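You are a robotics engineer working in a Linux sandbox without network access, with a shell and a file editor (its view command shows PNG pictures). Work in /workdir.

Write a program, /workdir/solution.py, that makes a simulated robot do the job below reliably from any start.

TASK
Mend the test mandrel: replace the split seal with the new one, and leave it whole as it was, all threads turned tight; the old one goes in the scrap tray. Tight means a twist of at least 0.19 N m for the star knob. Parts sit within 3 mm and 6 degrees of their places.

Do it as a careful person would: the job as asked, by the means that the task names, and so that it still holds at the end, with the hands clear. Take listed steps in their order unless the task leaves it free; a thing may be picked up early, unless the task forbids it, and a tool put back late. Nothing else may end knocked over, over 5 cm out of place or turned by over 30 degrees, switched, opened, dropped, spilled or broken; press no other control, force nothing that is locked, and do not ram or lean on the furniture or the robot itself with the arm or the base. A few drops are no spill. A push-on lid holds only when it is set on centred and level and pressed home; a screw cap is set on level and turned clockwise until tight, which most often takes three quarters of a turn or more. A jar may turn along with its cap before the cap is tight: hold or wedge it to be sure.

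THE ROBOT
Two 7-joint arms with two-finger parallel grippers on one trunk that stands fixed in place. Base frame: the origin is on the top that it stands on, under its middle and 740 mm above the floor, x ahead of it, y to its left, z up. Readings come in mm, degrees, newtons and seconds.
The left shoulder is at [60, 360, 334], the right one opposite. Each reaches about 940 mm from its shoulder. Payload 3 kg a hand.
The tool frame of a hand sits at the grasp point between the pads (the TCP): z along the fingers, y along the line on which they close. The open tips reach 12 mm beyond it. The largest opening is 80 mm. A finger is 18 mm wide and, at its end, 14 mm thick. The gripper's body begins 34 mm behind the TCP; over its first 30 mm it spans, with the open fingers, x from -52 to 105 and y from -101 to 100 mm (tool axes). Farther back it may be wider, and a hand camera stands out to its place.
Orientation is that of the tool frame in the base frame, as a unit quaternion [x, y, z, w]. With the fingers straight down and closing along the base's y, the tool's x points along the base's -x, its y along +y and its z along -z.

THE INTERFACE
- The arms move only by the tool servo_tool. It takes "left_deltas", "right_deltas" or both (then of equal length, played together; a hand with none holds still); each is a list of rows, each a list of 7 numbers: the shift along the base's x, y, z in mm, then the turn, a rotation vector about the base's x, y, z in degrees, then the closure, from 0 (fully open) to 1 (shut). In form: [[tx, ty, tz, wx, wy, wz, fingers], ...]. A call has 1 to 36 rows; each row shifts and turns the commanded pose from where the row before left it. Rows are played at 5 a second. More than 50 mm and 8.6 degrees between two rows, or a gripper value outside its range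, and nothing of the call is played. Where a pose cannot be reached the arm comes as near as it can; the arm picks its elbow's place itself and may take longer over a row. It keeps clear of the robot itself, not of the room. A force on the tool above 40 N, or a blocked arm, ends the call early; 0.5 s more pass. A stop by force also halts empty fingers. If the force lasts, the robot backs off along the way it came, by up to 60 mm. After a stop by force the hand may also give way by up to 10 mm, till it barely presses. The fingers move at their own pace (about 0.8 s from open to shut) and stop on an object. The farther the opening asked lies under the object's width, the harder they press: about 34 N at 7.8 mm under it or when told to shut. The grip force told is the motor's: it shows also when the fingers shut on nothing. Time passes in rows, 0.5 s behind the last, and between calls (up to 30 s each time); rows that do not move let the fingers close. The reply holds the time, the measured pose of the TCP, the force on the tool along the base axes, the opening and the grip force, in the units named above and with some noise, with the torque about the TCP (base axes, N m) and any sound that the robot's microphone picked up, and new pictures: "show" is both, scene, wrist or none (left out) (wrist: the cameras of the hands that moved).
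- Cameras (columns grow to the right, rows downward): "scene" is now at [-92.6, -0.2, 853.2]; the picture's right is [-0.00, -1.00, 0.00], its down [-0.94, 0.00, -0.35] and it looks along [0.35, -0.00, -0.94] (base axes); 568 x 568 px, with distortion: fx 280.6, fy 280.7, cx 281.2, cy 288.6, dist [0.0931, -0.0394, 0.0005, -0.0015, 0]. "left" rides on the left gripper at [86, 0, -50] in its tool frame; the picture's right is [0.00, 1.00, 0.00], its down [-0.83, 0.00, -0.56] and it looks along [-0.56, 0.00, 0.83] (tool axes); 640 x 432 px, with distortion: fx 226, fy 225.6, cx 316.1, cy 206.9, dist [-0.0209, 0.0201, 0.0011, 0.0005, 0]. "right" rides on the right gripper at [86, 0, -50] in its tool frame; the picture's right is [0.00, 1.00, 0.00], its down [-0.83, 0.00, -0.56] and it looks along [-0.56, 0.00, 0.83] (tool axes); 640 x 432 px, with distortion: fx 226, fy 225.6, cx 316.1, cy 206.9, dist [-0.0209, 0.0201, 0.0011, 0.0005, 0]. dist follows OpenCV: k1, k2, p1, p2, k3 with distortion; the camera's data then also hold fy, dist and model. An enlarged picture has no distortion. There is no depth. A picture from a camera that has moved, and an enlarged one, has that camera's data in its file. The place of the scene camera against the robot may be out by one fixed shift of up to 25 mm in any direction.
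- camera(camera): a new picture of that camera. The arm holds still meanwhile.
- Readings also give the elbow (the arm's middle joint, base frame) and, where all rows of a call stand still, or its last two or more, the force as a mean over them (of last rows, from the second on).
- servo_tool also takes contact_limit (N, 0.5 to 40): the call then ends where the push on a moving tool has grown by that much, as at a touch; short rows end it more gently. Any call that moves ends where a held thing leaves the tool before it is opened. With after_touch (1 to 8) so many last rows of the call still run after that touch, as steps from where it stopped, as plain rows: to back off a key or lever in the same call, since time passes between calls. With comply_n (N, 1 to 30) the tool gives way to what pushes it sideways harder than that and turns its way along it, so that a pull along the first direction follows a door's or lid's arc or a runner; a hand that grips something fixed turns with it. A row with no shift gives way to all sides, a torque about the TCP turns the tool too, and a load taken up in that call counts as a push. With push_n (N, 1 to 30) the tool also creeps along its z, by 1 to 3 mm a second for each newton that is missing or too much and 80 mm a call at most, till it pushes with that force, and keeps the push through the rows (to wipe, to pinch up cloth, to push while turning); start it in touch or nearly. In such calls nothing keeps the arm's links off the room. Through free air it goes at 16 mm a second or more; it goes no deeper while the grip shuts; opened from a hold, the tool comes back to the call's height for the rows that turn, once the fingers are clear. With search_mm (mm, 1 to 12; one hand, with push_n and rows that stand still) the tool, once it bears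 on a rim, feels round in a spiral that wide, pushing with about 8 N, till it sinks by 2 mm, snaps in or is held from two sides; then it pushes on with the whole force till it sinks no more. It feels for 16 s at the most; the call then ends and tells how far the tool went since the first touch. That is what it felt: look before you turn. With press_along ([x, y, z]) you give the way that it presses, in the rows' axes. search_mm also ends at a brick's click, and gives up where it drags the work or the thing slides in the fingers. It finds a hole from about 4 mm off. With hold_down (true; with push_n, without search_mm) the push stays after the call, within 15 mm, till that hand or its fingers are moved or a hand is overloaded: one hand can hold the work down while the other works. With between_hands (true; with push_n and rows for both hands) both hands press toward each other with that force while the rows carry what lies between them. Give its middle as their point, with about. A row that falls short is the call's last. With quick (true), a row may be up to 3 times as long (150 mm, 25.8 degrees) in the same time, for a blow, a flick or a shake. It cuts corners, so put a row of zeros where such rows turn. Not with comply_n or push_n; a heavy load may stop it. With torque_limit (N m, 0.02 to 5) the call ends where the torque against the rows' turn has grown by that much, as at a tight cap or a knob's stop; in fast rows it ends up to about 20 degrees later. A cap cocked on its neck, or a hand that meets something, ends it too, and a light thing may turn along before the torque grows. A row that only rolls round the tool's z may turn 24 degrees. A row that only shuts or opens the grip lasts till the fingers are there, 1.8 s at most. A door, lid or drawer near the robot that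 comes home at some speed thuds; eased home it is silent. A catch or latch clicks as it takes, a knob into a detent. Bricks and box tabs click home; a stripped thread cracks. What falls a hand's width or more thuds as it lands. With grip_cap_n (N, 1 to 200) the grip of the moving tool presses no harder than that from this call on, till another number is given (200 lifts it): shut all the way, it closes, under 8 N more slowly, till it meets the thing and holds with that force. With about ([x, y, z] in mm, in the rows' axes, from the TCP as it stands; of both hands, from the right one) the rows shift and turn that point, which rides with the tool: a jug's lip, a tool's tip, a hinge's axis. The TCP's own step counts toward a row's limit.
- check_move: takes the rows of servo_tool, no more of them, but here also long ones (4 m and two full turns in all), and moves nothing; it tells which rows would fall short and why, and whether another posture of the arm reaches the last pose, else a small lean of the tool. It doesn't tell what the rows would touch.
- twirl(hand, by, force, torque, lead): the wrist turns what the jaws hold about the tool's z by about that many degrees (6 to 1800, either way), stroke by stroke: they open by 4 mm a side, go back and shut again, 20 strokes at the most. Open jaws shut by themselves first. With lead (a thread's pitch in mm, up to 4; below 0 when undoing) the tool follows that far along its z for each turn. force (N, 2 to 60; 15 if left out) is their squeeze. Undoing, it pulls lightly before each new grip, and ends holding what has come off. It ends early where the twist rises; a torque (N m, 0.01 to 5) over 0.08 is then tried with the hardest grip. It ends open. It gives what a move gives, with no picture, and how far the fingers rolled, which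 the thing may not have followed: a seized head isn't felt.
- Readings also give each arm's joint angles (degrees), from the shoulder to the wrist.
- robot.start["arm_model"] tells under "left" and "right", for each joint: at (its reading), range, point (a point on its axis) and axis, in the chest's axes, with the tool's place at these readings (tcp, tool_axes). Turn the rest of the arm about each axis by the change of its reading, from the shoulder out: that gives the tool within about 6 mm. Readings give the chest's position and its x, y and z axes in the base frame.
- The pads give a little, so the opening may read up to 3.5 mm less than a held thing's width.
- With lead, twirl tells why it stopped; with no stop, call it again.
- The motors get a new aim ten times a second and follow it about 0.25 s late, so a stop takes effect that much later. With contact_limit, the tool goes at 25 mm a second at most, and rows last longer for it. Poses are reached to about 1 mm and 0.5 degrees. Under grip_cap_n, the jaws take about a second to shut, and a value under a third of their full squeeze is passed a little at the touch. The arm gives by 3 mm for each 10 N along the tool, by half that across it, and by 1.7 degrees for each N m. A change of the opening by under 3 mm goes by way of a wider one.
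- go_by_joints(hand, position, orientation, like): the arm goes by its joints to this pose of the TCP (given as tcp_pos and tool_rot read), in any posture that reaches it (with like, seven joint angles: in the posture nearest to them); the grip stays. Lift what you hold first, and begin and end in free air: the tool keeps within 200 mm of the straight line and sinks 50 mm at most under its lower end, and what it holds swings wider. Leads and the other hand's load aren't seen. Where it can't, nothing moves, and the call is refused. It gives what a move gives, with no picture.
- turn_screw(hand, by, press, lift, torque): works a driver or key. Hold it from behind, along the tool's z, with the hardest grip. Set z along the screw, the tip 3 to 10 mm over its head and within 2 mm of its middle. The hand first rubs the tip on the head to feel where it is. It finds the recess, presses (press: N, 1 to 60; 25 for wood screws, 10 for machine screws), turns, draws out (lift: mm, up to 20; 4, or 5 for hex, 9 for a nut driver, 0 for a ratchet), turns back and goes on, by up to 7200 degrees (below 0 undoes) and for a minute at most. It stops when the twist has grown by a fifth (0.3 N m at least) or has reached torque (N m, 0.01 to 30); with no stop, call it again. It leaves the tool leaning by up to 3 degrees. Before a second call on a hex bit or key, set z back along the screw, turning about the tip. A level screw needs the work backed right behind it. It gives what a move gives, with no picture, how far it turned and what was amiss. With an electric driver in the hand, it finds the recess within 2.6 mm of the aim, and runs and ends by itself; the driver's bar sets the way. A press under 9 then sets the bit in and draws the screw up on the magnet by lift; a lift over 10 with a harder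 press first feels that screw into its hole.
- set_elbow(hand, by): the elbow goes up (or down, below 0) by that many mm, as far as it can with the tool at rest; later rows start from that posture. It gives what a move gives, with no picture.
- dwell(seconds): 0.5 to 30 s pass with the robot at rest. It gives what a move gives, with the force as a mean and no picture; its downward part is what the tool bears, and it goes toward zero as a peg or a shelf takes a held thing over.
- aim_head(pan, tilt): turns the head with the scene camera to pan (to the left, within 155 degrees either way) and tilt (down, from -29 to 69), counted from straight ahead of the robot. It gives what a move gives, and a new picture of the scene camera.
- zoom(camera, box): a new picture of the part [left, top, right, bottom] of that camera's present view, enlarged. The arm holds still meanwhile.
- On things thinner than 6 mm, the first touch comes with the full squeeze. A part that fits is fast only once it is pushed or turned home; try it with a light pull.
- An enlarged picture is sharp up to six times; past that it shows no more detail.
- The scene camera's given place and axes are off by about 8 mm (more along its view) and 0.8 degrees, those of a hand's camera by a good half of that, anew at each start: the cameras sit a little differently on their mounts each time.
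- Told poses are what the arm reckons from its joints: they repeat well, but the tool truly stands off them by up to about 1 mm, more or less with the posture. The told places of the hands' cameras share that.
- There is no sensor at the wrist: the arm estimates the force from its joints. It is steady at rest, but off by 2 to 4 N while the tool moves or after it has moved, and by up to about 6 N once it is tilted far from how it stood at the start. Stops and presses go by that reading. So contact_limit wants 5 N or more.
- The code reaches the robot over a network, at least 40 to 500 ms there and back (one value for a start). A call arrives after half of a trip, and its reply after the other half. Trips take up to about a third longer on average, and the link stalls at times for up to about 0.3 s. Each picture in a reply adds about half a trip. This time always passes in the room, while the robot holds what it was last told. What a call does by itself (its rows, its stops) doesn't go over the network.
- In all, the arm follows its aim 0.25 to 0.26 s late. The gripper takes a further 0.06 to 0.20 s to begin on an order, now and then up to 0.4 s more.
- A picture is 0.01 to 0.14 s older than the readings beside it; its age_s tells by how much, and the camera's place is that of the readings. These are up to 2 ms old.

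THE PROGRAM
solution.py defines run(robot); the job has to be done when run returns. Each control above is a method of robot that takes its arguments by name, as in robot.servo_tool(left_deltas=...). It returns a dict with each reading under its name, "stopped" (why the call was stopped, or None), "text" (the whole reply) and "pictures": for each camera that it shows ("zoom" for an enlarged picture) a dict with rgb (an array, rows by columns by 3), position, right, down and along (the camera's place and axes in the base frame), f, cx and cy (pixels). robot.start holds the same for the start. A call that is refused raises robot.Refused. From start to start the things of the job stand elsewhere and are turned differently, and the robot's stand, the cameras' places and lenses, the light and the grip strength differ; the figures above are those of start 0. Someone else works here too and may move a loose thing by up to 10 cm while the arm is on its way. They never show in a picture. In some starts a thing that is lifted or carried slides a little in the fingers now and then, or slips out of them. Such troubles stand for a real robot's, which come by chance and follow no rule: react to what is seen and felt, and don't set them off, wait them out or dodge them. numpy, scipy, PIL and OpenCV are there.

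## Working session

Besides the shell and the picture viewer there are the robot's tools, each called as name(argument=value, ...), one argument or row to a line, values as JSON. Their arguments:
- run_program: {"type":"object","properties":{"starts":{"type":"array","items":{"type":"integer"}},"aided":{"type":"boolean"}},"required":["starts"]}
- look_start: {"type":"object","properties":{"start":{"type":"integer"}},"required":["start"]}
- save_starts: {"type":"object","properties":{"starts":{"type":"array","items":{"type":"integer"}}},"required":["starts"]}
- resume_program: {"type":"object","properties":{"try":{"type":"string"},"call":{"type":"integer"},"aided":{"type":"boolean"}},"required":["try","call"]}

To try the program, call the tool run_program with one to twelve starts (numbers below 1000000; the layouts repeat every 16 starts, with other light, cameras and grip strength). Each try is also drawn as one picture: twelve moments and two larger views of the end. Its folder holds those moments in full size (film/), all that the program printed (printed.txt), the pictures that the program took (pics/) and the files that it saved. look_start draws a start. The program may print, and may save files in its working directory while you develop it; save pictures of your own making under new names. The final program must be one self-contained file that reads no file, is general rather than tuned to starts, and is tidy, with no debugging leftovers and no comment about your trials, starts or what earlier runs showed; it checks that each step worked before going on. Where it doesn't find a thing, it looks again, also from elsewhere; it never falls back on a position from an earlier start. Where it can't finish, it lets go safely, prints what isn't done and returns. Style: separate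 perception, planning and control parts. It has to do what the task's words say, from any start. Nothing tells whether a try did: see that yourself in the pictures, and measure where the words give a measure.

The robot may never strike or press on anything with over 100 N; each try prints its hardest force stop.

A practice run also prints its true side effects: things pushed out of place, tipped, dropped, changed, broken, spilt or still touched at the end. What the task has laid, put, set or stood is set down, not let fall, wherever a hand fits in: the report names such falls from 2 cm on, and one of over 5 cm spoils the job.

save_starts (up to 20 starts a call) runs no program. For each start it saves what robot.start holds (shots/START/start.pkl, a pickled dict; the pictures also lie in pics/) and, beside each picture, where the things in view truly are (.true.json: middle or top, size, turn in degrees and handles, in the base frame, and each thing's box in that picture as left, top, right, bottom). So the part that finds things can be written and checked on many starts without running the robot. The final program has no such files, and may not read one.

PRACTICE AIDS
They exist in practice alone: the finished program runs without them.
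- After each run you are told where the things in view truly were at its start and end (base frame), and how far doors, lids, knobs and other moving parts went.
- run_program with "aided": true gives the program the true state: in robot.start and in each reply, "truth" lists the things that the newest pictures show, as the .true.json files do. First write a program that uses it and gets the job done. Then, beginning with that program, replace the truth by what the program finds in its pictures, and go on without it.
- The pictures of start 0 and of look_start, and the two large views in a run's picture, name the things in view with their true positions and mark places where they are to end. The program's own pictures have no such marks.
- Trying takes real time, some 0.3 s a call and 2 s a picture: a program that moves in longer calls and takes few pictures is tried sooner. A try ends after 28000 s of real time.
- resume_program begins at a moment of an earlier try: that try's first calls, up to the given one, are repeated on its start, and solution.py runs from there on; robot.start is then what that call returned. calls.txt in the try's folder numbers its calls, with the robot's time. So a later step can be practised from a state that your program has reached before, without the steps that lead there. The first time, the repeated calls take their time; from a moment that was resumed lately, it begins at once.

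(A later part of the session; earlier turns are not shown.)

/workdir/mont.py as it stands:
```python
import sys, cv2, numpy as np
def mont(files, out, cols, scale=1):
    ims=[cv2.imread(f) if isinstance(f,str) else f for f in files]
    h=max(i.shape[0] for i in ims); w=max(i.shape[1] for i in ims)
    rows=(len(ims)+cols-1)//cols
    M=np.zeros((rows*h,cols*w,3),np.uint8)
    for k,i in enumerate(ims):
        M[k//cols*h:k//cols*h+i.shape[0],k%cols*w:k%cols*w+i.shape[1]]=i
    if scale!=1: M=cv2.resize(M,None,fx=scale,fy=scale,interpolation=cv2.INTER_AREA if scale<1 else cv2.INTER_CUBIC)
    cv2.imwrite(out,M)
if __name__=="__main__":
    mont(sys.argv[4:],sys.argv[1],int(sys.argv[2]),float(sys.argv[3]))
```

View /workdir/pics/m.png

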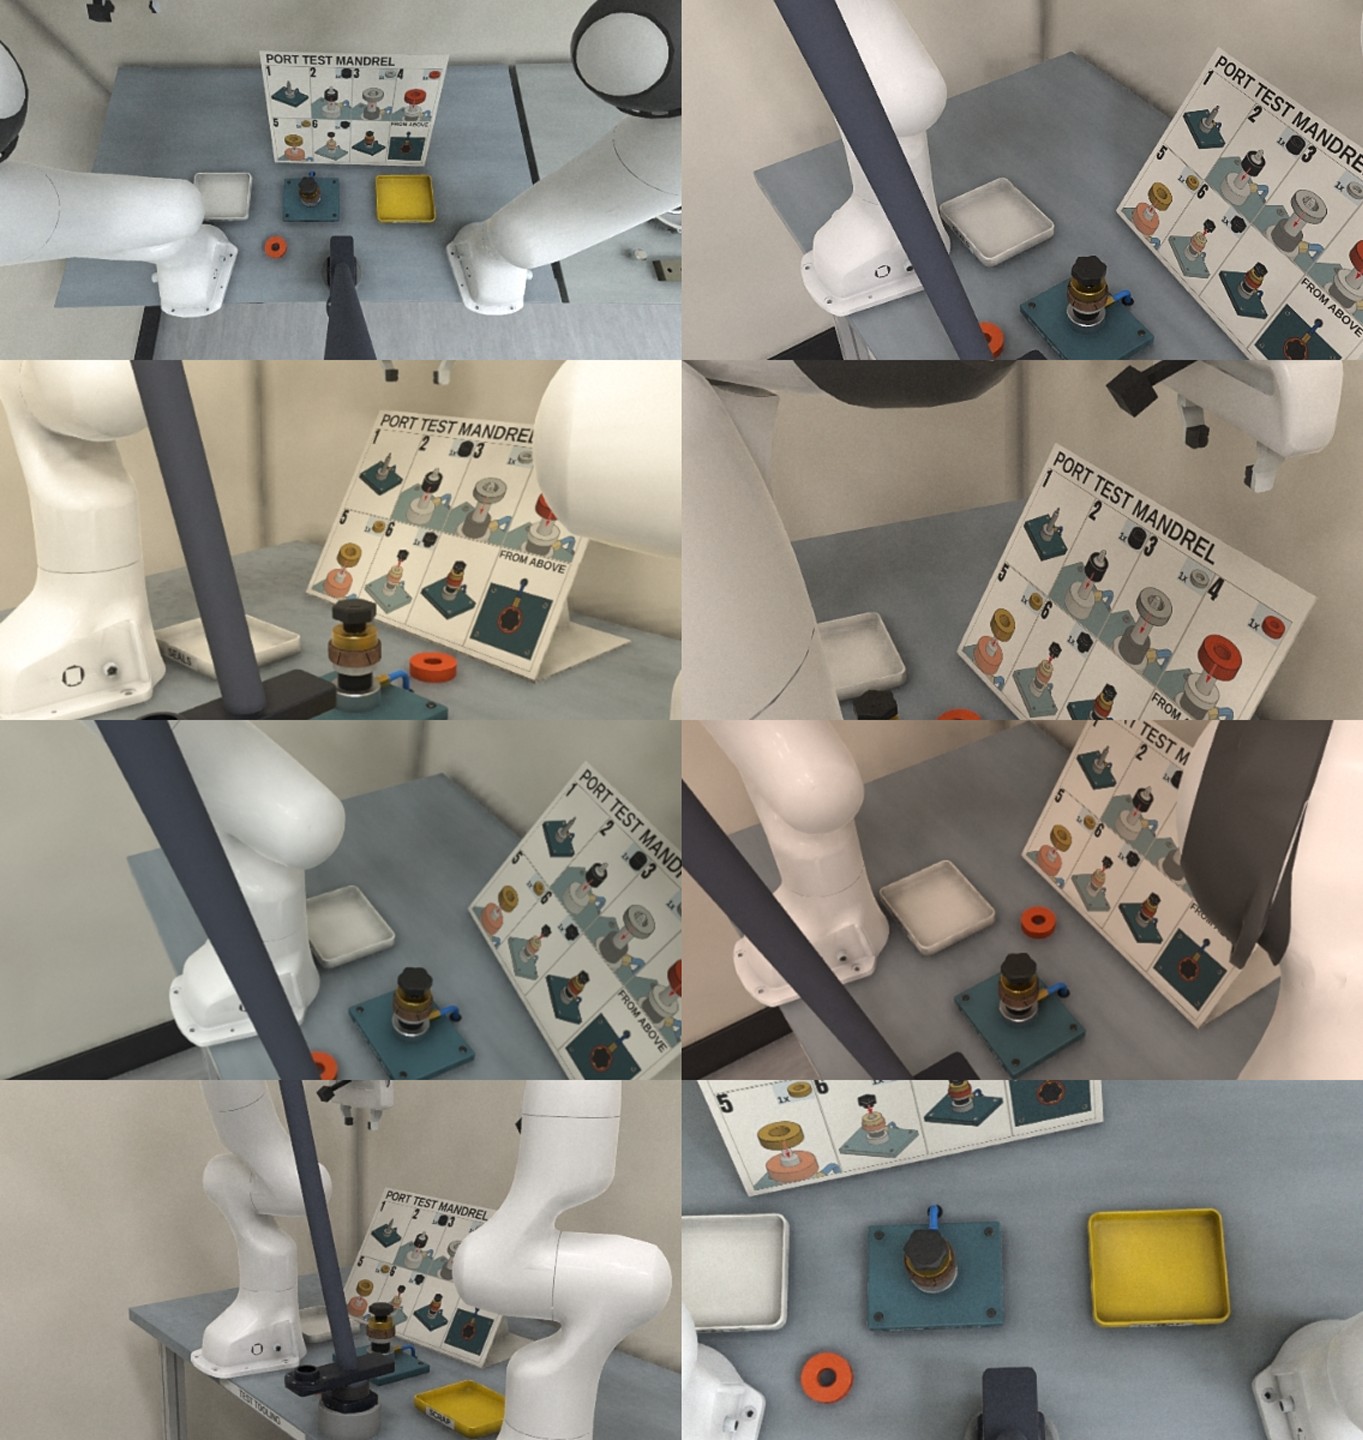

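View /workdir/pics/m2.png

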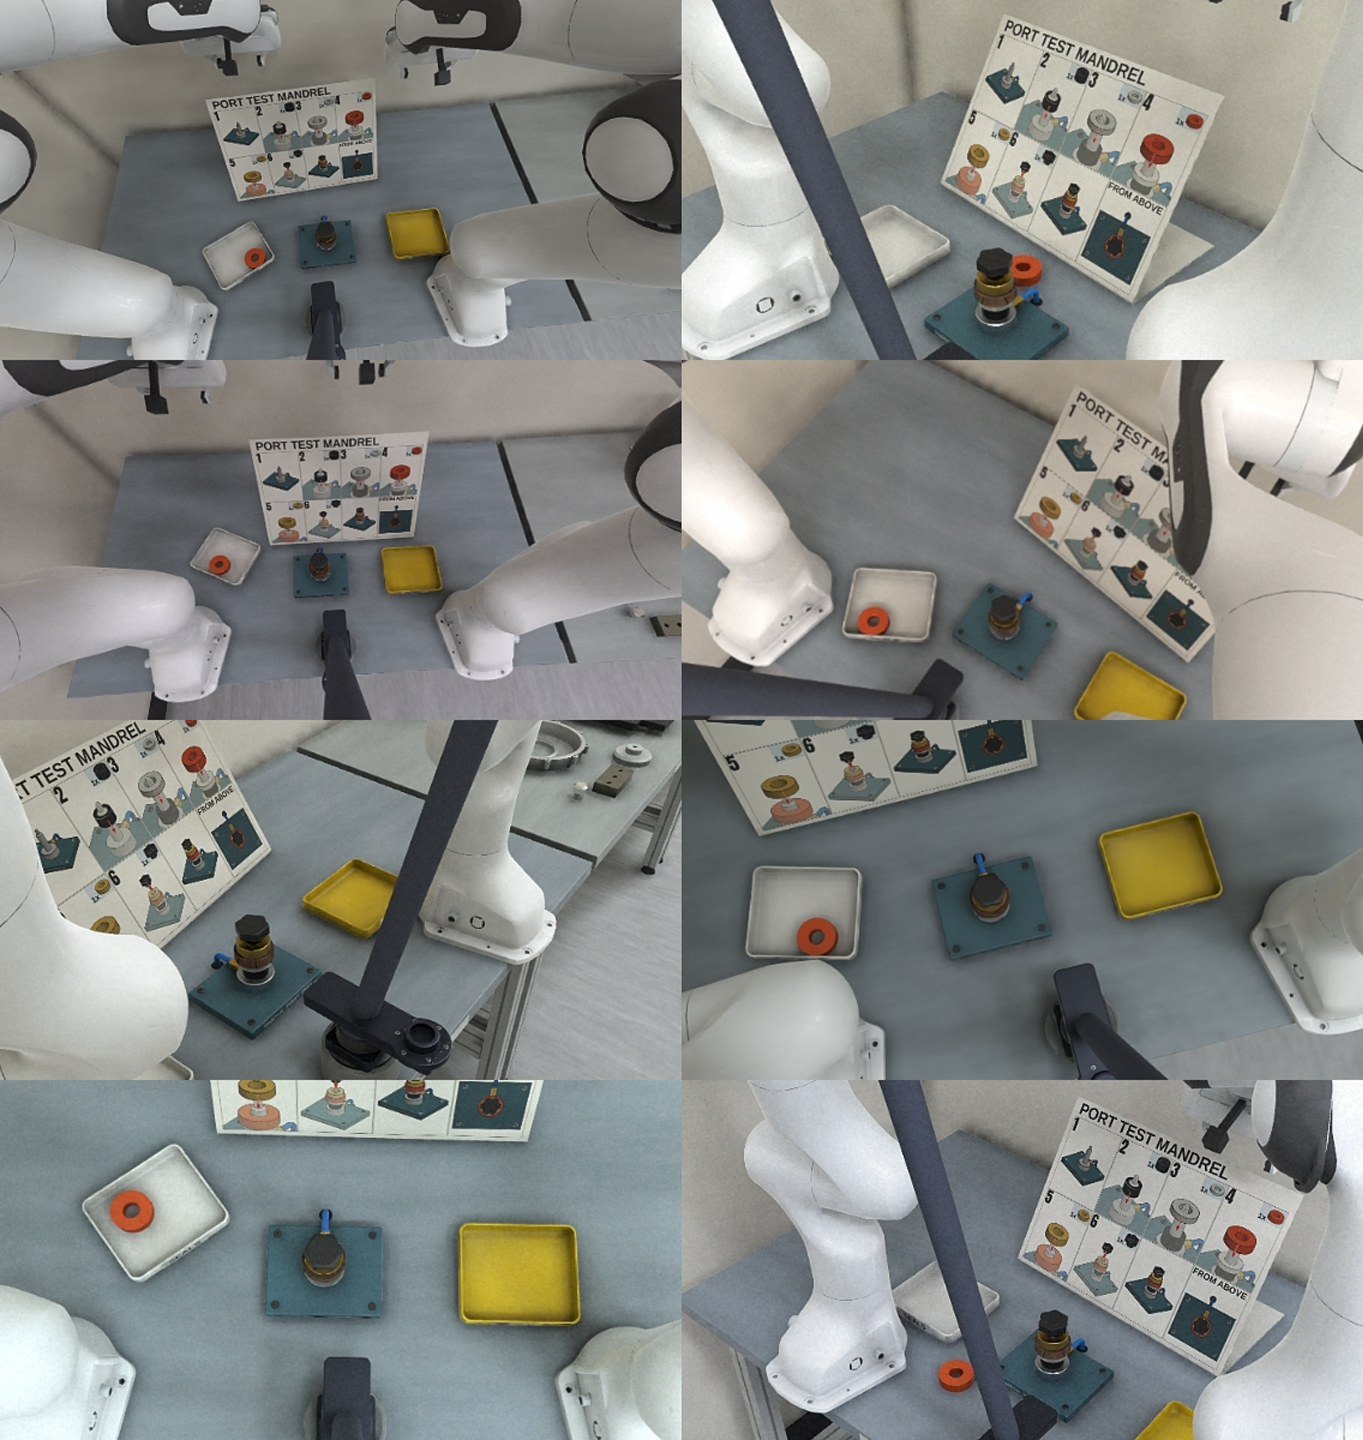

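View /workdir/runs/002_start0/film.png

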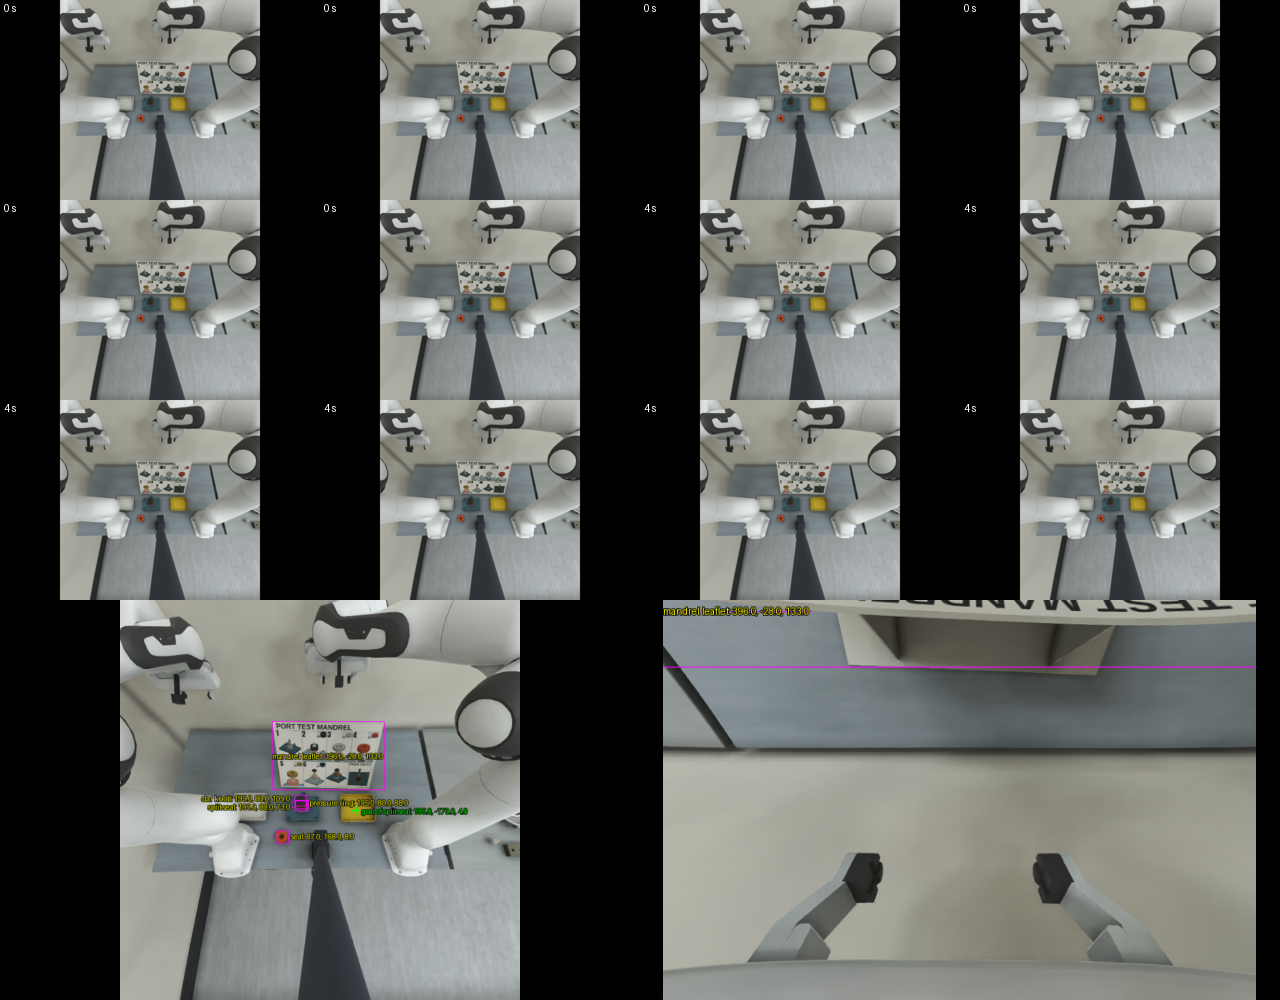

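look_start(
  start=6,
)

```text
t: 0.0
left_tcp_pos: [413.9, 559.3, 404.4]
left_tool_rot: [-0.001, 1.0, 0.0, 0.0]
left_ft_force: [0.0, 0.0, 0.0]
left_ft_torque: [0.0, 0.0, 0.0]
left_gripper_width: 79.9
left_grip_force: 0.0
left_joint angles: [-28.1, -27.5, -1.0, 135.6, -0.5, 71.9, -28.8]
left_elbow: [-4.9, 327.2, 652.0]
right_tcp_pos: [484.1, 32.4, 386.1]
right_tool_rot: [-0.001, 1.0, 0.0, 0.0]
right_ft_force: [0.0, 0.0, 0.0]
right_ft_torque: [0.0, 0.0, 0.0]
right_gripper_width: 79.9
right_grip_force: 0.0
right_joint angles: [37.7, 3.3, 5.2, 106.4, -0.3, 70.4, 43.0]
right_elbow: [135.0, -293.1, 644.9]
chest position: [-0.3, 0.0, 333.9]
chest axes: [[1.0, 0.0004, 0.0], [-0.0004, 1.0, 0.0], [0.0, 0.0, 1.0]]
pictures: runs/003_start6/pics/000_scene.png, runs/003_start6/pics/000_right.png, runs/003_start6/pics/000_left.png
```

save_starts(
  starts=[16,17,18,19,20,21,22,23,24,25,26,27,28,29,30,31,38,54],
)

```text
shots/16: start.pkl, pics/000_scene.true.json, pics/000_right.true.json, pics/000_left.true.json
shots/17: start.pkl, pics/000_scene.true.json, pics/000_right.true.json, pics/000_left.true.json
shots/18: start.pkl, pics/000_scene.true.json, pics/000_right.true.json, pics/000_left.true.json
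shots/19: start.pkl, pics/000_scene.true.json, pics/000_right.true.json, pics/000_left.true.json
shots/20: start.pkl, pics/000_scene.true.json, pics/000_right.true.json, pics/000_left.true.json
shots/21: start.pkl, pics/000_scene.true.json, pics/000_right.true.json, pics/000_left.true.json
shots/22: start.pkl, pics/000_scene.true.json, pics/000_right.true.json, pics/000_left.true.json
shots/23: start.pkl, pics/000_scene.true.json, pics/000_right.true.json, pics/000_left.true.json
shots/24: start.pkl, pics/000_scene.true.json, pics/000_right.true.json, pics/000_left.true.json
shots/25: start.pkl, pics/000_scene.true.json, pics/000_right.true.json, pics/000_left.true.json
shots/26: start.pkl, pics/000_scene.true.json, pics/000_right.true.json, pics/000_left.true.json
shots/27: start.pkl, pics/000_scene.true.json, pics/000_right.true.json, pics/000_left.true.json
shots/28: start.pkl, pics/000_scene.true.json, pics/000_right.true.json, pics/000_left.true.json
shots/29: start.pkl, pics/000_scene.true.json, pics/000_right.true.json, pics/000_left.true.json
shots/30: start.pkl, pics/000_scene.true.json, pics/000_right.true.json, pics/000_left.true.json
shots/31: start.pkl, pics/000_scene.true.json, pics/000_right.true.json, pics/000_left.true.json
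shots/38: start.pkl, pics/000_scene.true.json, pics/000_right.true.json, pics/000_left.true.json
shots/54: start.pkl, pics/000_scene.true.json, pics/000_right.true.json, pics/000_left.true.json
```

```bash
cd /workdir; python3 - <<'E'
import json,pickle,cv2, numpy as np
np.set_printoptions(suppress=True,precision=2)
from mont import mont
ims=[]
for s in list(range(16,32))+[38,54]:
    t=json.load(open(f'shots/{s}/pics/000_scene.true.json'))
    d=pickle.load(open(f'shots/{s}/start.pkl','rb'))
    print(s,d['left_tcp_pos'],d['right_tcp_pos'],d.get('head pan, tilt'),d['pictures']['scene']['position'],d['pictures']['scene']['f'], d['pictures']['left']['f'],d['pictures']['left']['cx'],d['pictures']['left']['dist'][0],' | '.join(f"{th['name']} {[int(v) for v in th.get('centre',th.get('top'))]} {th['yaw']:.0f}" for th in t['things'] if th['name'] in ('seal','star knob','mandrel leaflet')))
    ims.append(cv2.cvtColor(d['pictures']['scene']['rgb'],cv2.COLOR_RGB2BGR))
mont(ims,'pics/m.png',6,0.5)
E
```

```text
16 [532.6, 411.8, 326.9] [554.4, -76.3, 317.4] None [-419.  -478.9 1155.4] 759.0 226.0 316.1 -0.0209 seal [67, 168, 8] 25 | star knob [195, 80, 109] -90 | mandrel leaflet [396, -28, 133] -92
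17 [492.6, 406.1, 323.0] [586.8, -86.6, 317.7] None [-126.7 -395.6  852.5] 596.9 226.0 316.1 -0.0209 seal [63, 134, 8] -10 | star knob [195, 80, 109] -90 | mandrel leaflet [447, 11, 133] -98
18 [529.9, 413.0, 314.4] [535.9, -161.3, 305.2] None [-676.9 -818.2 1182.3] 759.0 226.0 316.1 -0.0209 seal [334, 93, 8] -50 | star knob [195, 80, 109] -90 | mandrel leaflet [502, 197, 133] -94
19 [466.8, 282.6, 401.0] [583.5, -153.8, 383.9] None [-52.1 -29.9 960.3] 489.1 226.0 316.1 -0.0209 seal [298, 136, 8] 179 | star knob [195, 80, 109] -90 | mandrel leaflet [475, 93, 133] -81
20 [383.4, 551.5, 304.4] [482.3, 55.5, 392.0] None [-369.8 -426.2  443.6] 540.8 226.0 316.1 -0.0209 seal [51, 179, 8] 92 | star knob [195, 180, 109] -90 | mandrel leaflet [471, 143, 133] -102
21 [524.9, 419.6, 308.3] [484.4, -24.0, 368.5] None [ -85.6   39.5 1012.4] 627.9 226.0 316.1 -0.0209 seal [317, 205, 8] 48 | star knob [195, 80, 109] -90 | mandrel leaflet [481, 138, 133] -90
22 [322.8, 454.5, 359.6] [483.6, 36.8, 324.8] None [-162.7 -246.4  824.6] 543.9 226.0 316.1 -0.0209 seal [49, 157, 8] -52 | star knob [195, 180, 109] -90 | mandrel leaflet [412, 282, 133] -83
23 [409.9, 381.3, 368.9] [563.8, -84.0, 321.6] None [-115.4  130.2  969. ] 474.2 226.0 316.1 -0.0209 seal [84, 198, 8] -152 | star knob [195, 80, 109] -90 | mandrel leaflet [431, 104, 133] -79
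24 [530.9, 116.9, 390.8] [519.3, -299.6, 368.2] None [-231.2  348.3  748.9] 570.2 226.0 316.1 -0.0209 seal [177, 173, 12] 152 | star knob [195, -20, 109] -90 | mandrel leaflet [465, 21, 133] -86
25 [525.3, 386.0, 373.3] [572.1, -133.2, 366.8] None [ -744.8 -1121.3   600.9] 759.0 226.0 316.1 -0.0209 seal [304, 133, 8] 94 | star knob [195, 80, 109] -90 | mandrel leaflet [466, 185, 133] -93
26 [459.0, 317.9, 319.5] [587.1, -143.7, 340.1] [-4.2, 59.8] [-75.5  -6.2 866.1] 267.9 226.0 316.1 -0.0209 seal [240, 307, 12] -93 | star knob [195, 30, 109] -90 | mandrel leaflet [393, -37, 133] -90
27 [457.4, 162.1, 355.7] [558.0, -323.1, 334.7] None [  -3.1  216.9 1024.8] 449.7 226.0 316.1 -0.0209 seal [81, 184, 12] -112 | star knob [195, -20, 109] -90 | mandrel leaflet [453, -133, 133] -101
28 [462.8, 146.1, 366.5] [572.5, -392.5, 387.1] None [-390.2  414.   787.6] 548.7 226.0 316.1 -0.0209 seal [33, 200, 8] -113 | star knob [195, -20, 109] -90 | mandrel leaflet [470, -69, 133] -82
29 [515.5, 433.3, 352.5] [586.6, -15.0, 301.0] None [-178.9 -363.6  782.9] 567.9 226.0 316.1 -0.0209 seal [213, 327, 12] -115 | star knob [195, 80, 109] -90 | mandrel leaflet [483, 173, 133] -89
30 [537.9, 347.7, 342.3] [542.7, -87.1, 311.0] None [ -28.7  -61.3 1030.7] 495.3 226.0 316.1 -0.0209 seal [269, 283, 12] 115 | star knob [195, 30, 109] -90 | mandrel leaflet [478, -31, 133] -91
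31 [525.1, 460.1, 329.0] [483.5, -36.3, 398.2] None [-410.9 -524.8  496.3] 697.2 226.0 316.1 -0.0209 seal [98, 189, 8] 22 | star knob [195, 80, 109] -90 | mandrel leaflet [462, 86, 133] -93
38 [334.5, 515.2, 309.1] [531.5, 34.1, 303.8] None [-347.9 -437.9  354.8] 537.4 226.0 316.1 -0.0209 star knob [195, 180, 109] -90 | mandrel leaflet [412, 282, 133] -83
54 [390.2, 449.5, 406.7] [554.0, 81.3, 320.4] None [-100.5 -319.3  832.3] 543.6 226.0 316.1 -0.0209 seal [49, 157, 8] -52 | star knob [195, 180, 109] -90 | mandrel leaflet [412, 282, 133] -83
```

View /workdir/pics/m.png

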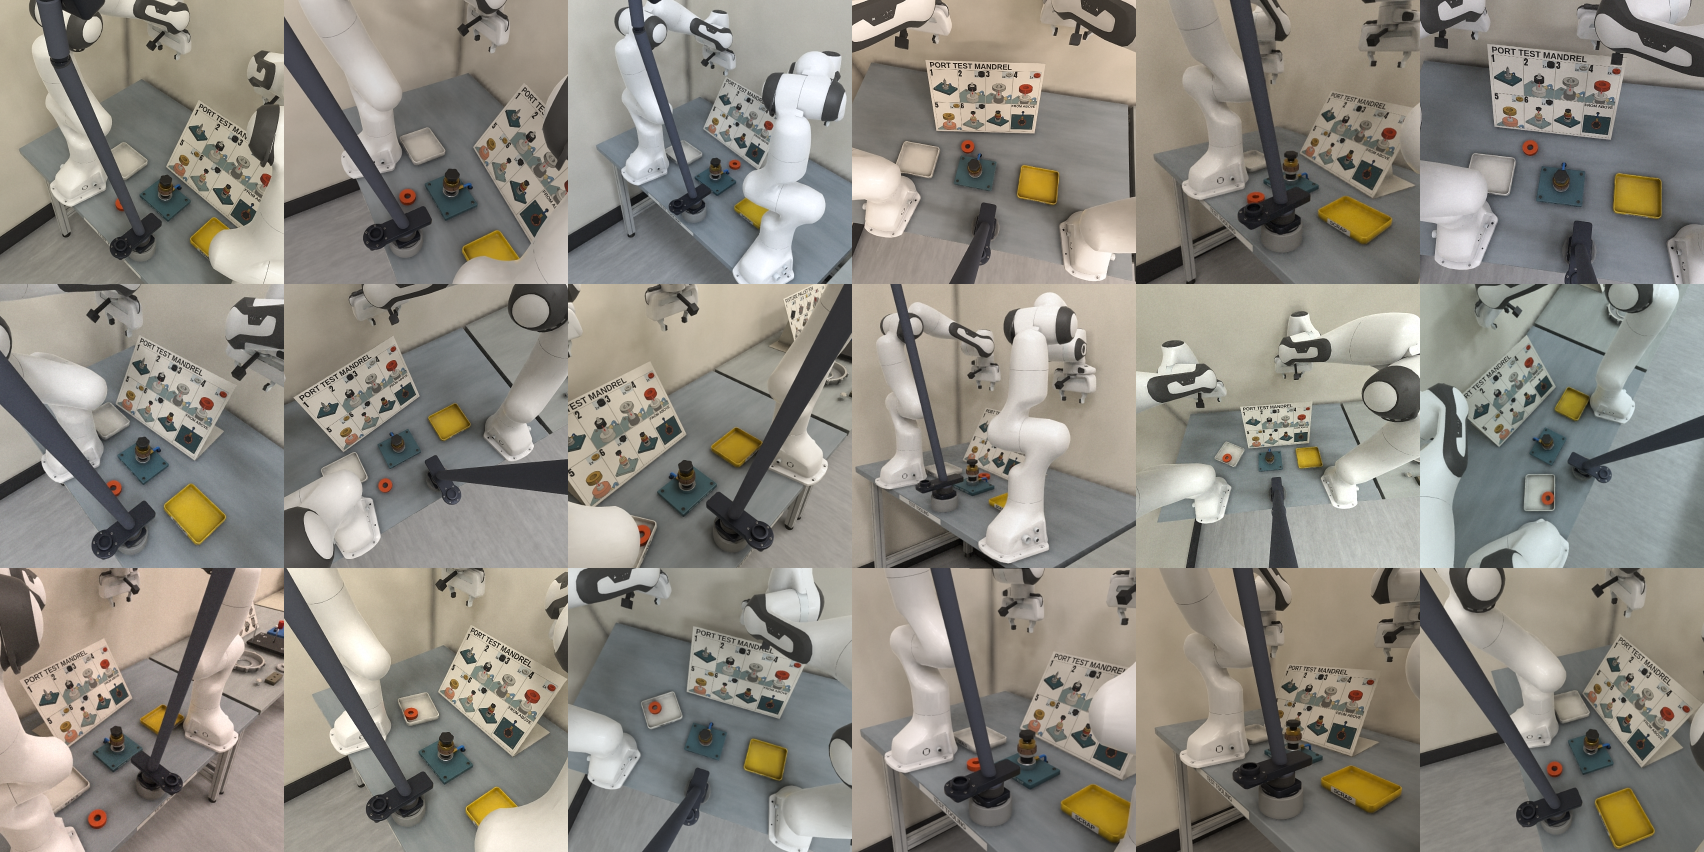

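```bash
cd /workdir; cat > solution.py <<'E'
import numpy as np, time
from scipy.spatial.transform import Rotation as Rot
DOWN=Rot.from_quat([0,1,0,0])
def run(robot):
    s=robot.start
    print(s["text"])
    print([m for m in dir(robot) if not m.startswith('_')])
    def chk(hand,pts):
        p=np.array(s[hand+"_tcp_pos"]);R=Rot.from_quat(s[hand+"_tool_rot"]);rows=[]
        for q,yaw in pts:
            R2=Rot.from_euler('z',yaw,degrees=True)*DOWN
            rows.append([*(np.array(q)-p),*(R2*R.inv()).as_rotvec(degrees=True),0]);p=np.array(q,float);R=R2
        r=robot.check_move(**{hand+"_deltas":[[float(v) for v in x] for x in rows]})
        return r
    first=True
    for hand in ("left","right"):
        for tgt in ([195,80,73],[195,-20,73],[195,180,73],[195,-170,12],[195,-270,12],[67,168,12],[33,200,12],[176,174,14],[213,327,14]):
            for yaw in ((0,-90,-170) if hand=="left" else (0,90,170)):
                r=chk(hand,[([300,tgt[1]*.5,330],yaw/2),([tgt[0],tgt[1],200],yaw),(tgt,yaw)])
                if first: print(r); first=False
                print(hand,tgt,yaw,r["text"])
E
```

```text
(no output)
```

run_program(
  starts=[0],
  aided=true,
)

```text
start 0: the program ran to its end; ended at 16 s after 54 calls; force stops 0; side effects: none; picture: runs/005_start0/film.png
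truly, at the start (base frame, mm): seal middle [67.0, 168.0, 8.0], turned 25.0 degrees; pressure ring middle [195.0, 80.0, 88.0], turned -90.0 degrees; star knob middle [195.0, 80.0, 109.0], turned -90.0 degrees; split seal middle [195.0, 80.0, 73.0], turned -90.0 degrees; scrap top [195.0, -170.0, 4.0], turned -90.0 degrees; mandrel leaflet middle [396.0, -28.0, 133.0], turned -92.0 degrees
truly, at the end (base frame, mm): seal middle [67.0, 168.0, 8.0], turned 25.0 degrees; pressure ring middle [195.0, 80.0, 88.0], turned -90.0 degrees; star knob middle [195.0, 80.0, 109.0], turned -90.0 degrees; split seal middle [195.0, 80.0, 73.0], turned -90.0 degrees; scrap top [195.0, -170.0, 4.0], turned -90.0 degrees; mandrel leaflet middle [396.0, -28.0, 133.0], turned -92.0 degrees
d fall short: row 2, 3 (row 2: joint 2, 4 at its end (1 is at the shoulder); short by 77.0 mm and 16.0 degrees; no clear posture reaches the last pose from here; it does with the tool turned by [-21.0, 21.0, 0.0] degrees about the base axes)
right [195, -270, 12] 170 right hand would fall short: row 2, 3 (row 2: the arm would meet the robot's body; short by 84.0 mm and 34.0 degrees; no clear posture reaches the last pose from here; it does with the tool turned by [-15.0, 3.0, 0.0] degrees about the base axes)
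right [67, 168, 12] 0 right hand would fall short: row 2, 3 (row 2: the arm would meet the other arm; short by 84.0 mm and 0.0 degrees; no clear posture reaches the last pose from here; it does with the tool turned by [21.0, 21.0, 0.0] degrees about the base axes)
right [67, 168, 12] 90 right hand would fall short: row 2, 3 (row 2: the arm would meet the other arm; short by 15.0 mm and 2.0 degrees; another posture of the arm reaches the last pose)
right [67, 168, 12] 170 right hand would fall short: row 2, 3 (row 2: the arm would meet the other arm; short by 59.0 mm and 18.0 degrees; no clear posture reaches the last pose from here; it does with the tool turned by [15.0, -3.0, 0.0] degrees about the base axes)
right [33, 200, 12] 0 right hand would fall short: row 2, 3 (row 2: the arm would meet the other arm; short by 138.0 mm and 0.0 degrees; no clear posture reaches the last pose from here)
right [33, 200, 12] 90 right hand would fall short: row 2, 3 (row 2: the arm would meet the other arm; short by 89.0 mm and 12.0 degrees; another posture of the arm reaches the last pose)
right [33, 200, 12] 170 right hand would fall short: row 2, 3 (row 2: the arm would meet the other arm; short by 99.0 mm and 27.0 degrees; no clear posture reaches the last pose from here)
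right [176, 174, 14] 0 every row is in reach
right [176, 174, 14] 90 every row is in reach
right [176, 174, 14] 170 every row is in reach
right [213, 327, 14] 0 right hand would fall short: row 2, 3 (row 2: the arm would meet the other arm; short by 11.0 mm and 0.0 degrees; no clear posture reaches the last pose from here)
right [213, 327, 14] 90 right hand would fall short: row 2, 3 (row 2: the arm would meet the other arm; short by 72.0 mm and 15.0 degrees; no clear posture reaches the last pose from here)
right [213, 327, 14] 170 right hand would fall short: row 3 (row 3: the arm would meet the other arm; short by 186.0 mm and 0.0 degrees; another posture of the arm reaches the last pose)
```

```bash
cd /workdir; cut -c1-700 $(ls -d runs/* | tail -1)/printed.txt | head -c 14000
```

```text
t: 0.0
left_tcp_pos: [514.0, 431.8, 325.2]
left_tool_rot: [-0.001, 1.0, 0.0, 0.0]
left_ft_force: [0.0, 0.0, 0.0]
left_ft_torque: [0.0, 0.0, 0.0]
left_gripper_width: 80.0
left_grip_force: 0.0
left_joint angles: [-7.4, -14.5, -1.5, 135.7, -0.4, 58.8, -8.6]
left_elbow: [60.2, 361.9, 660.8]
right_tcp_pos: [556.7, -59.0, 353.1]
right_tool_rot: [0.0, 1.0, 0.0, 0.0]
right_ft_force: [0.0, 0.0, 0.0]
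right_ft_torque: [0.0, 0.0, 0.0]
right_gripper_width: 80.0
right_grip_force: 0.0
right_joint angles: [25.8, 4.8, 5.6, 109.4, -0.5, 65.8, 31.6]
right_elbow: [154.0, -306.0, 641.9]
chest position: [0.1, -0.1, 334.0]
chest axes: [[1.0, 0.0004, 0.0], [-0.0004, 1.0, 0.0], [0.0, 0.0, 1.0]]
head pan, tilt: [-0.1, 69.5]
['Refused', 'start']
{'stopped': None, 'text': 'every row is in reach', 'every row is in reach': '', 'truth': [{'name': 'seal', 'centre': [67.0, 168.0, 8.0], 'size': [54.0, 54.0, 16.0], 'yaw': 25.0, 'tilt': 0, 'foot_top_z': [0.0, 16.0]}, {'name': 'pressure ring', 'centre': [195.0, 80.0, 88.0], 'size': [46.0, 46.0, 14.0], 'yaw': -90.0, 'tilt': 0, 'foot_top_z': [81.0, 95.0]}, {'name': 'star knob', 'centre': [195.0, 80.0, 109.0], 'size': [46.0, 46.0, 26.0], 'yaw': -90.0, 'tilt': 0, 'foot_top_z': [96.0, 122.0]}, {'name': 'split seal', 'centre': [195.0, 80.0, 73.0], 'size': [54.0, 54.0, 16.0], 'yaw': -90.0, 'tilt': 0, 'foot_top_z': [65.0, 81.0]}, {'name': 'scrap', 'top': [195.0, -170.0, 4.0], 'size': [144.0, 124.0], 
left [195, 80, 73] 0 every row is in reach
left [195, 80, 73] -90 every row is in reach
left [195, 80, 73] -170 every row is in reach
left [195, -20, 73] 0 every row is in reach
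left [195, -20, 73] -90 every row is in reach
left [195, -20, 73] -170 every row is in reach
left [195, 180, 73] 0 left hand would fall short: row 2, 3 (row 2: joint 2, 4 at its end (1 is at the shoulder); short by 19.0 mm and 0.0 degrees; another posture of the arm reaches the last pose)
left [195, 180, 73] -90 left hand would fall short: row 2, 3 (row 2: joint 2, 4 at its end (1 is at the shoulder); short by 19.0 mm and 4.0 degrees; another posture of the arm reaches the last pose)
left [195, 180, 73] -170 left hand would fall short: row 2, 3 (row 2: joint 2, 4 at its end (1 is at the shoulder); short by 19.0 mm and 8.0 degrees; another posture of the arm reaches the last pose)
left [195, -170, 12] 0 left hand would fall short: row 1, 2 (row 1: the arm would meet the other arm; short by 74.0 mm and 0.0 degrees; another posture of the arm reaches the last pose)
left [195, -170, 12] -90 left hand would fall short: row 1, 2 (row 1: the arm would meet the other arm; short by 74.0 mm and 6.0 degrees; another posture of the arm reaches the last pose)
left [195, -170, 12] -170 left hand would fall short: row 1, 2 (row 1: the arm would meet the other arm; short by 73.0 mm and 11.0 degrees; another posture of the arm reaches the last pose)
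left [195, -270, 12] 0 left hand would fall short: row 1, 2, 3 (row 1: the arm would meet the other arm; short by 160.0 mm and 0.0 degrees; no clear posture reaches the last pose from here; it does with the tool turned by [-30.0, 0.0, 0.0] degrees about the base axes)
left [195, -270, 12] -90 left hand would fall short: row 1, 2, 3 (row 1: the arm would meet the other arm; short by 160.0 mm and 12.0 degrees; no clear posture reaches the last pose from here; it does with the tool turned by [-30.0, 0.0, 0.0] degrees about the base axes)
left [195, -270, 12] -170 left hand would fall short: row 1, 2, 3 (row 1: the arm would meet the other arm; short by 160.0 mm and 23.0 degrees; another posture of the arm reaches the last pose)
left [67, 168, 12] 0 left hand would fall short: row 2, 3 (row 2: joint 2, 4 at its end (1 is at the shoulder); short by 77.0 mm and 0.0 degrees; no clear posture reaches the last pose from here; it does with the tool turned by [15.0, 0.0, 0.0] degrees about the base axes)
left [67, 168, 12] -90 left hand would fall short: row 2, 3 (row 2: joint 2, 4 at its end (1 is at the shoulder); short by 77.0 mm and 13.0 degrees; no clear posture reaches the last pose from here; it does with the tool turned by [15.0, 0.0, 0.0] degrees about the base axes)
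left [67, 168, 12] -170 left hand would fall short: row 2, 3 (row 2: joint 2, 4 at its end (1 is at the shoulder); short by 76.0 mm and 23.0 degrees; no clear posture reaches the last pose from here; it does with the tool turned by [15.0, 3.0, 0.0] degrees about the base axes)
left [33, 200, 12] 0 left hand would fall short: row 2, 3 (row 2: joint 2, 4 at its end (1 is at the shoulder); short by 125.0 mm and 0.0 degrees; no clear posture reaches the last pose from here)
left [33, 200, 12] -90 left hand would fall short: row 2, 3 (row 2: joint 2, 4 at its end (1 is at the shoulder); short by 125.0 mm and 18.0 degrees; no clear posture reaches the last pose from here; it does with the tool turned by [30.0, 0.0, 0.0] degrees about the base axes)
left [33, 200, 12] -170 left hand would fall short: row 2, 3 (row 2: the arm would meet the robot's body; short by 129.0 mm and 35.0 degrees; no clear posture reaches the last pose from here)
left [176, 174, 14] 0 left hand would fall short: row 2, 3 (row 2: joint 2, 4 at its end (1 is at the shoulder); short by 25.0 mm and 0.0 degrees; another posture of the arm reaches the last pose)
left [176, 174, 14] -90 left hand would fall short: row 2, 3 (row 2: joint 2, 4 at its end (1 is at the shoulder); short by 24.0 mm and 5.0 degrees; another posture of the arm reaches the last pose)
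left [176, 174, 14] -170 left hand would fall short: row 2, 3 (row 2: joint 2, 4 at its end (1 is at the shoulder); short by 25.0 mm and 10.0 degrees; another posture of the arm reaches the last pose)
left [213, 327, 14] 0 left hand would fall short: row 2, 3 (row 2: joint 4 at its end (1 is at the shoulder); short by 102.0 mm and 0.0 degrees; no clear posture reaches the last pose from here)
left [213, 327, 14] -90 left hand would fall short: row 2, 3 (row 2: joint 2, 4 at its end (1 is at the shoulder); short by 94.0 mm and 19.0 degrees; no clear posture reaches the last pose from here)
left [213, 327, 14] -170 left hand would fall short: row 2, 3 (row 2: joint 2, 4 at its end (1 is at the shoulder); short by 94.0 mm and 35.0 degrees; no clear posture reaches the last pose from here; it does with the tool turned by [15.0, 3.0, 0.0] degrees about the base axes)
right [195, 80, 73] 0 every row is in reach
right [195, 80, 73] 90 every row is in reach
right [195, 80, 73] 170 every row is in reach
right [195, -20, 73] 0 every row is in reach
right [195, -20, 73] 90 every row is in reach
right [195, -20, 73] 170 every row is in reach
right [195, 180, 73] 0 every row is in reach
right [195, 180, 73] 90 every row is in reach
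right [195, 180, 73] 170 every row is in reach
right [195, -170, 12] 0 right hand would fall short: row 2, 3 (row 2: joint 2, 4 at its end (1 is at the shoulder); short by 11.0 mm and 0.0 degrees; another posture of the arm reaches the last pose)
right [195, -170, 12] 90 right hand would fall short: row 2, 3 (row 2: joint 2, 4 at its end (1 is at the shoulder); short by 11.0 mm and 3.0 degrees; another posture of the arm reaches the last pose)
right [195, -170, 12] 170 right hand would fall short: row 2, 3 (row 2: joint 2, 4 at its end (1 is at the shoulder); short by 11.0 mm and 5.0 degrees; another posture of the arm reaches the last pose)
right [195, -270, 12] 0 right hand would fall short: row 2, 3 (row 2: joint 2, 4 at its end (1 is at the shoulder); short by 76.0 mm and 0.0 degrees; no clear posture reaches the last pose from here; it does with the tool turned by [-30.0, 0.0, 0.0] degrees about the base axes)
right [195, -270, 12] 90 right hand would fall short: row 2, 3 (row 2: joint 2, 4 at its end (1 is at the shoulder); short by 77.0 mm and 16.0 degrees; no clear posture reaches the last pose from here; it does with the tool turned by [-21.0, 21.0, 0.0] degrees about the base axes)
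right [195, -270, 12] 170 right hand would fall short: row 2, 3 (row 2: the arm would meet the robot's body; short by 84.0 mm and 34.0 degrees; no clear posture reaches the last pose from here; it does with the tool turned by [-15.0, 3.0, 0.0] degrees about the base axes)
right [67, 168, 12] 0 right hand would fall short: row 2, 3 (row 2: the arm would meet the other arm; short by 84.0 mm and 0.0 degrees; no clear posture reaches the last pose from here; it does with the tool turned by [21.0, 21.0, 0.0] degrees about the base axes)
right [67, 168, 12] 90 right hand would fall short: row 2, 3 (row 2: the arm would meet the other arm; short by 15.0 mm and 2.0 degrees; another posture of the arm reaches the last pose)
right [67, 168, 12] 170 right hand would fall short: row 2, 3 (row 2: the arm would meet the other arm; short by 59.0 mm and 18.0 degrees; no clear posture reaches the last pose from here; it does with the tool turned by [15.0, -3.0, 0.0] degrees about the base axes)
right [33, 200, 12] 0 right hand would fall short: row 2, 3 (row 2: the arm would meet the other arm; short by 138.0 mm and 0.0 degrees; no clear posture reaches the last pose from here)
right [33, 200, 12] 90 right hand would fall short: row 2, 3 (row 2: the arm would meet the other arm; short by 89.0 mm and 12.0 degrees; another posture of the arm reaches the last pose)
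right [33, 200, 12] 170 right hand would fall short: row 2, 3 (row 2: the arm would meet the other arm; short by 99.0 mm and 27.0 degrees; no clear posture reaches the last pose from here)
right [176, 174, 14] 0 every row is in reach
right [176, 174, 14] 90 every row is in reach
right [176, 174, 14] 170 every row is in reach
right [213, 327, 14] 0 right hand would fall short: row 2, 3 (row 2: the arm would meet the other arm; short by 11.0 mm and 0.0 degrees; no clear posture reaches the last pose from here)
right [213, 327, 14] 90 right hand would fall short: row 2, 3 (row 2: the arm would meet the other arm; short by 72.0 mm and 15.0 degrees; no clear posture reaches the last pose from here)
right [213, 327, 14] 170 right hand would fall short: row 3 (row 3: the arm would meet the other arm; short by 186.0 mm and 0.0 degrees; another posture of the arm reaches the last pose)
```

```bash
cd /workdir; mkdir -p dev; cat > dev/base.py <<'E'
import numpy as np, time, pickle
from scipy.spatial.transform import Rotation as Rot
np.set_printoptions(suppress=True,precision=2)
DOWN=Rot.from_quat([0,1,0,0])
def ori(yaw,pitch=0): return Rot.from_euler('z',yaw,degrees=True)*DOWN*Rot.from_euler('y',pitch,degrees=True)
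class R:
    def __init__(s,robot):
        s.r=robot; s.s=dict(robot.start); s.g={h:(0.0 if s.s[h+"_grip_force"]<1 else 1.0) for h in("left","right")}; s.n=0
    def up(s,r):
        s.s.update({k:v for k,v in r.items()}); return r
    def p(s,h): return np.array(s.s[h+"_tcp_pos"])
    def R(s,h): return Rot.from_quat(s.s[h+"_tool_rot"])
    def rows(s,h,pts,step=40,ang=8):
        p=s.p(h);R=s.R(h);rows=[]
        for q,R2 in pts:
            d=np.array(q,float)-p; w=(R2*R.inv()).as_rotvec(degrees=True)
            n=int(max(1,np.ceil(np.linalg.norm(d)/step),np.ceil(np.linalg.norm(w)/ang)))
            rows+=[[*map(float,d/n),*map(float,w/n),s.g[h]]]*n; p=np.array(q,float);R=R2
        return rows
    def play(s,h,rows,**k):
        for i in range(0,len(rows),36):
            r=s.up(s.r.servo_tool(**{h+"_deltas":rows[i:i+36]},**k))
            if r["stopped"]: print("STOP",r["stopped"]); break
        return r
    def go(s,h,q,R=None,step=40,ang=8,**k):
        R=s.R(h) if R is None else R
        return s.play(h,s.rows(h,[(q,R)],step,ang),**k)
    def chk(s,h,pts):
        return s.r.check_move(**{h+"_deltas":s.rows(h,pts,4000,170)})["text"]
    def grip(s,h,c,**k):
        s.g[h]=float(c); return s.play(h,[[0,0,0,0,0,0,float(c)]],**k)
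    def st(s,h,tag=""):
        print(tag,"t",s.s["t"],s.p(h),(s.R(h)*DOWN.inv()).as_rotvec(degrees=True),"F",s.s[h+"_ft_force"],"T",s.s[h+"_ft_torque"],"w",s.s[h+"_gripper_width"],s.s[h+"_grip_force"],"q",s.s[h+"_joint angles"])
    def pic(s,h,tag,box=None):
        r=s.r.camera(camera=h) if box is None else s.r.zoom(camera=h,box=box)
        p=r["pictures"][h if box is None else "zoom"]
        hh=h if h!="scene" else "right"
        pickle.dump(dict(pic=p,truth=r.get("truth"),tcp=s.p(hh),rot=s.s[hh+"_tool_rot"],width=s.s[hh+"_gripper_width"],keys=list(r.keys())),open(f"{s.n:02d}_{tag}.pkl","wb")); s.n+=1
        return r
    def truth(s,name,r=None):
        for t in (r or s.r.start)["truth"]:
            if t["name"]==name: return np.array(t.get("centre",t.get("top")))
E
cat > dev/e1.py <<'E'
def run(robot):
    b=R(robot)
    m=b.truth("star knob")
    b.go("left",[*b.p("left")[:2],400]); b.st("left")
    b.go("left",[330,600,450],ori(40)); b.st("left")
    b.go("right",[*b.p("right")[:2],400]); b.st("right")
    b.go("right",[300,0,400],ori(0,34)); b.st("right")
    r=b.pic("right","over"); print(r.keys(), r["text"])
    b.pic("scene","scene")
    b.go("right",[m[0],m[1],200],ori(0)); b.st("right")
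    b.go("right",[m[0],m[1],200],ori(0)); b.st("right")
    b.go("right",[m[0],m[1],150],ori(0)); b.st("right")
    b.pic("right","k0")
    r=b.pic("right","k0z",[180,80,460,360]); print(r.keys(), r["text"],{k:v for k,v in r["pictures"]["zoom"].items() if k!="rgb"})
    b.go("right",[m[0],m[1],150],ori(90)); b.st("right")
    b.pic("right","k90")
    b.pic("right","k90z",[180,80,460,360])
    b.pic("scene","scene")
    b.go("right",[m[0],m[1],150],ori(180)); b.st("right")
    b.pic("right","k180")
    b.go("right",[m[0],m[1],150],ori(90)); b.st("right")
    b.go("right",[m[0],m[1],117],ori(90),step=10); b.st("right")
    b.pic("right","kgrip")
    for i in range(3):
        r=b.up(robot.twirl(hand="right",by=-360,force=25,lead=-1.5)); print(r["text"]); b.st("right")
        r=b.pic("right","tw"); print([t for t in r["truth"] if t["name"]=="star knob"])
        if b.s["right_grip_force"]>1: break
    b.pic("scene","scene")
E
cat dev/base.py dev/e1.py > solution.py
```

```text
(no output)
```

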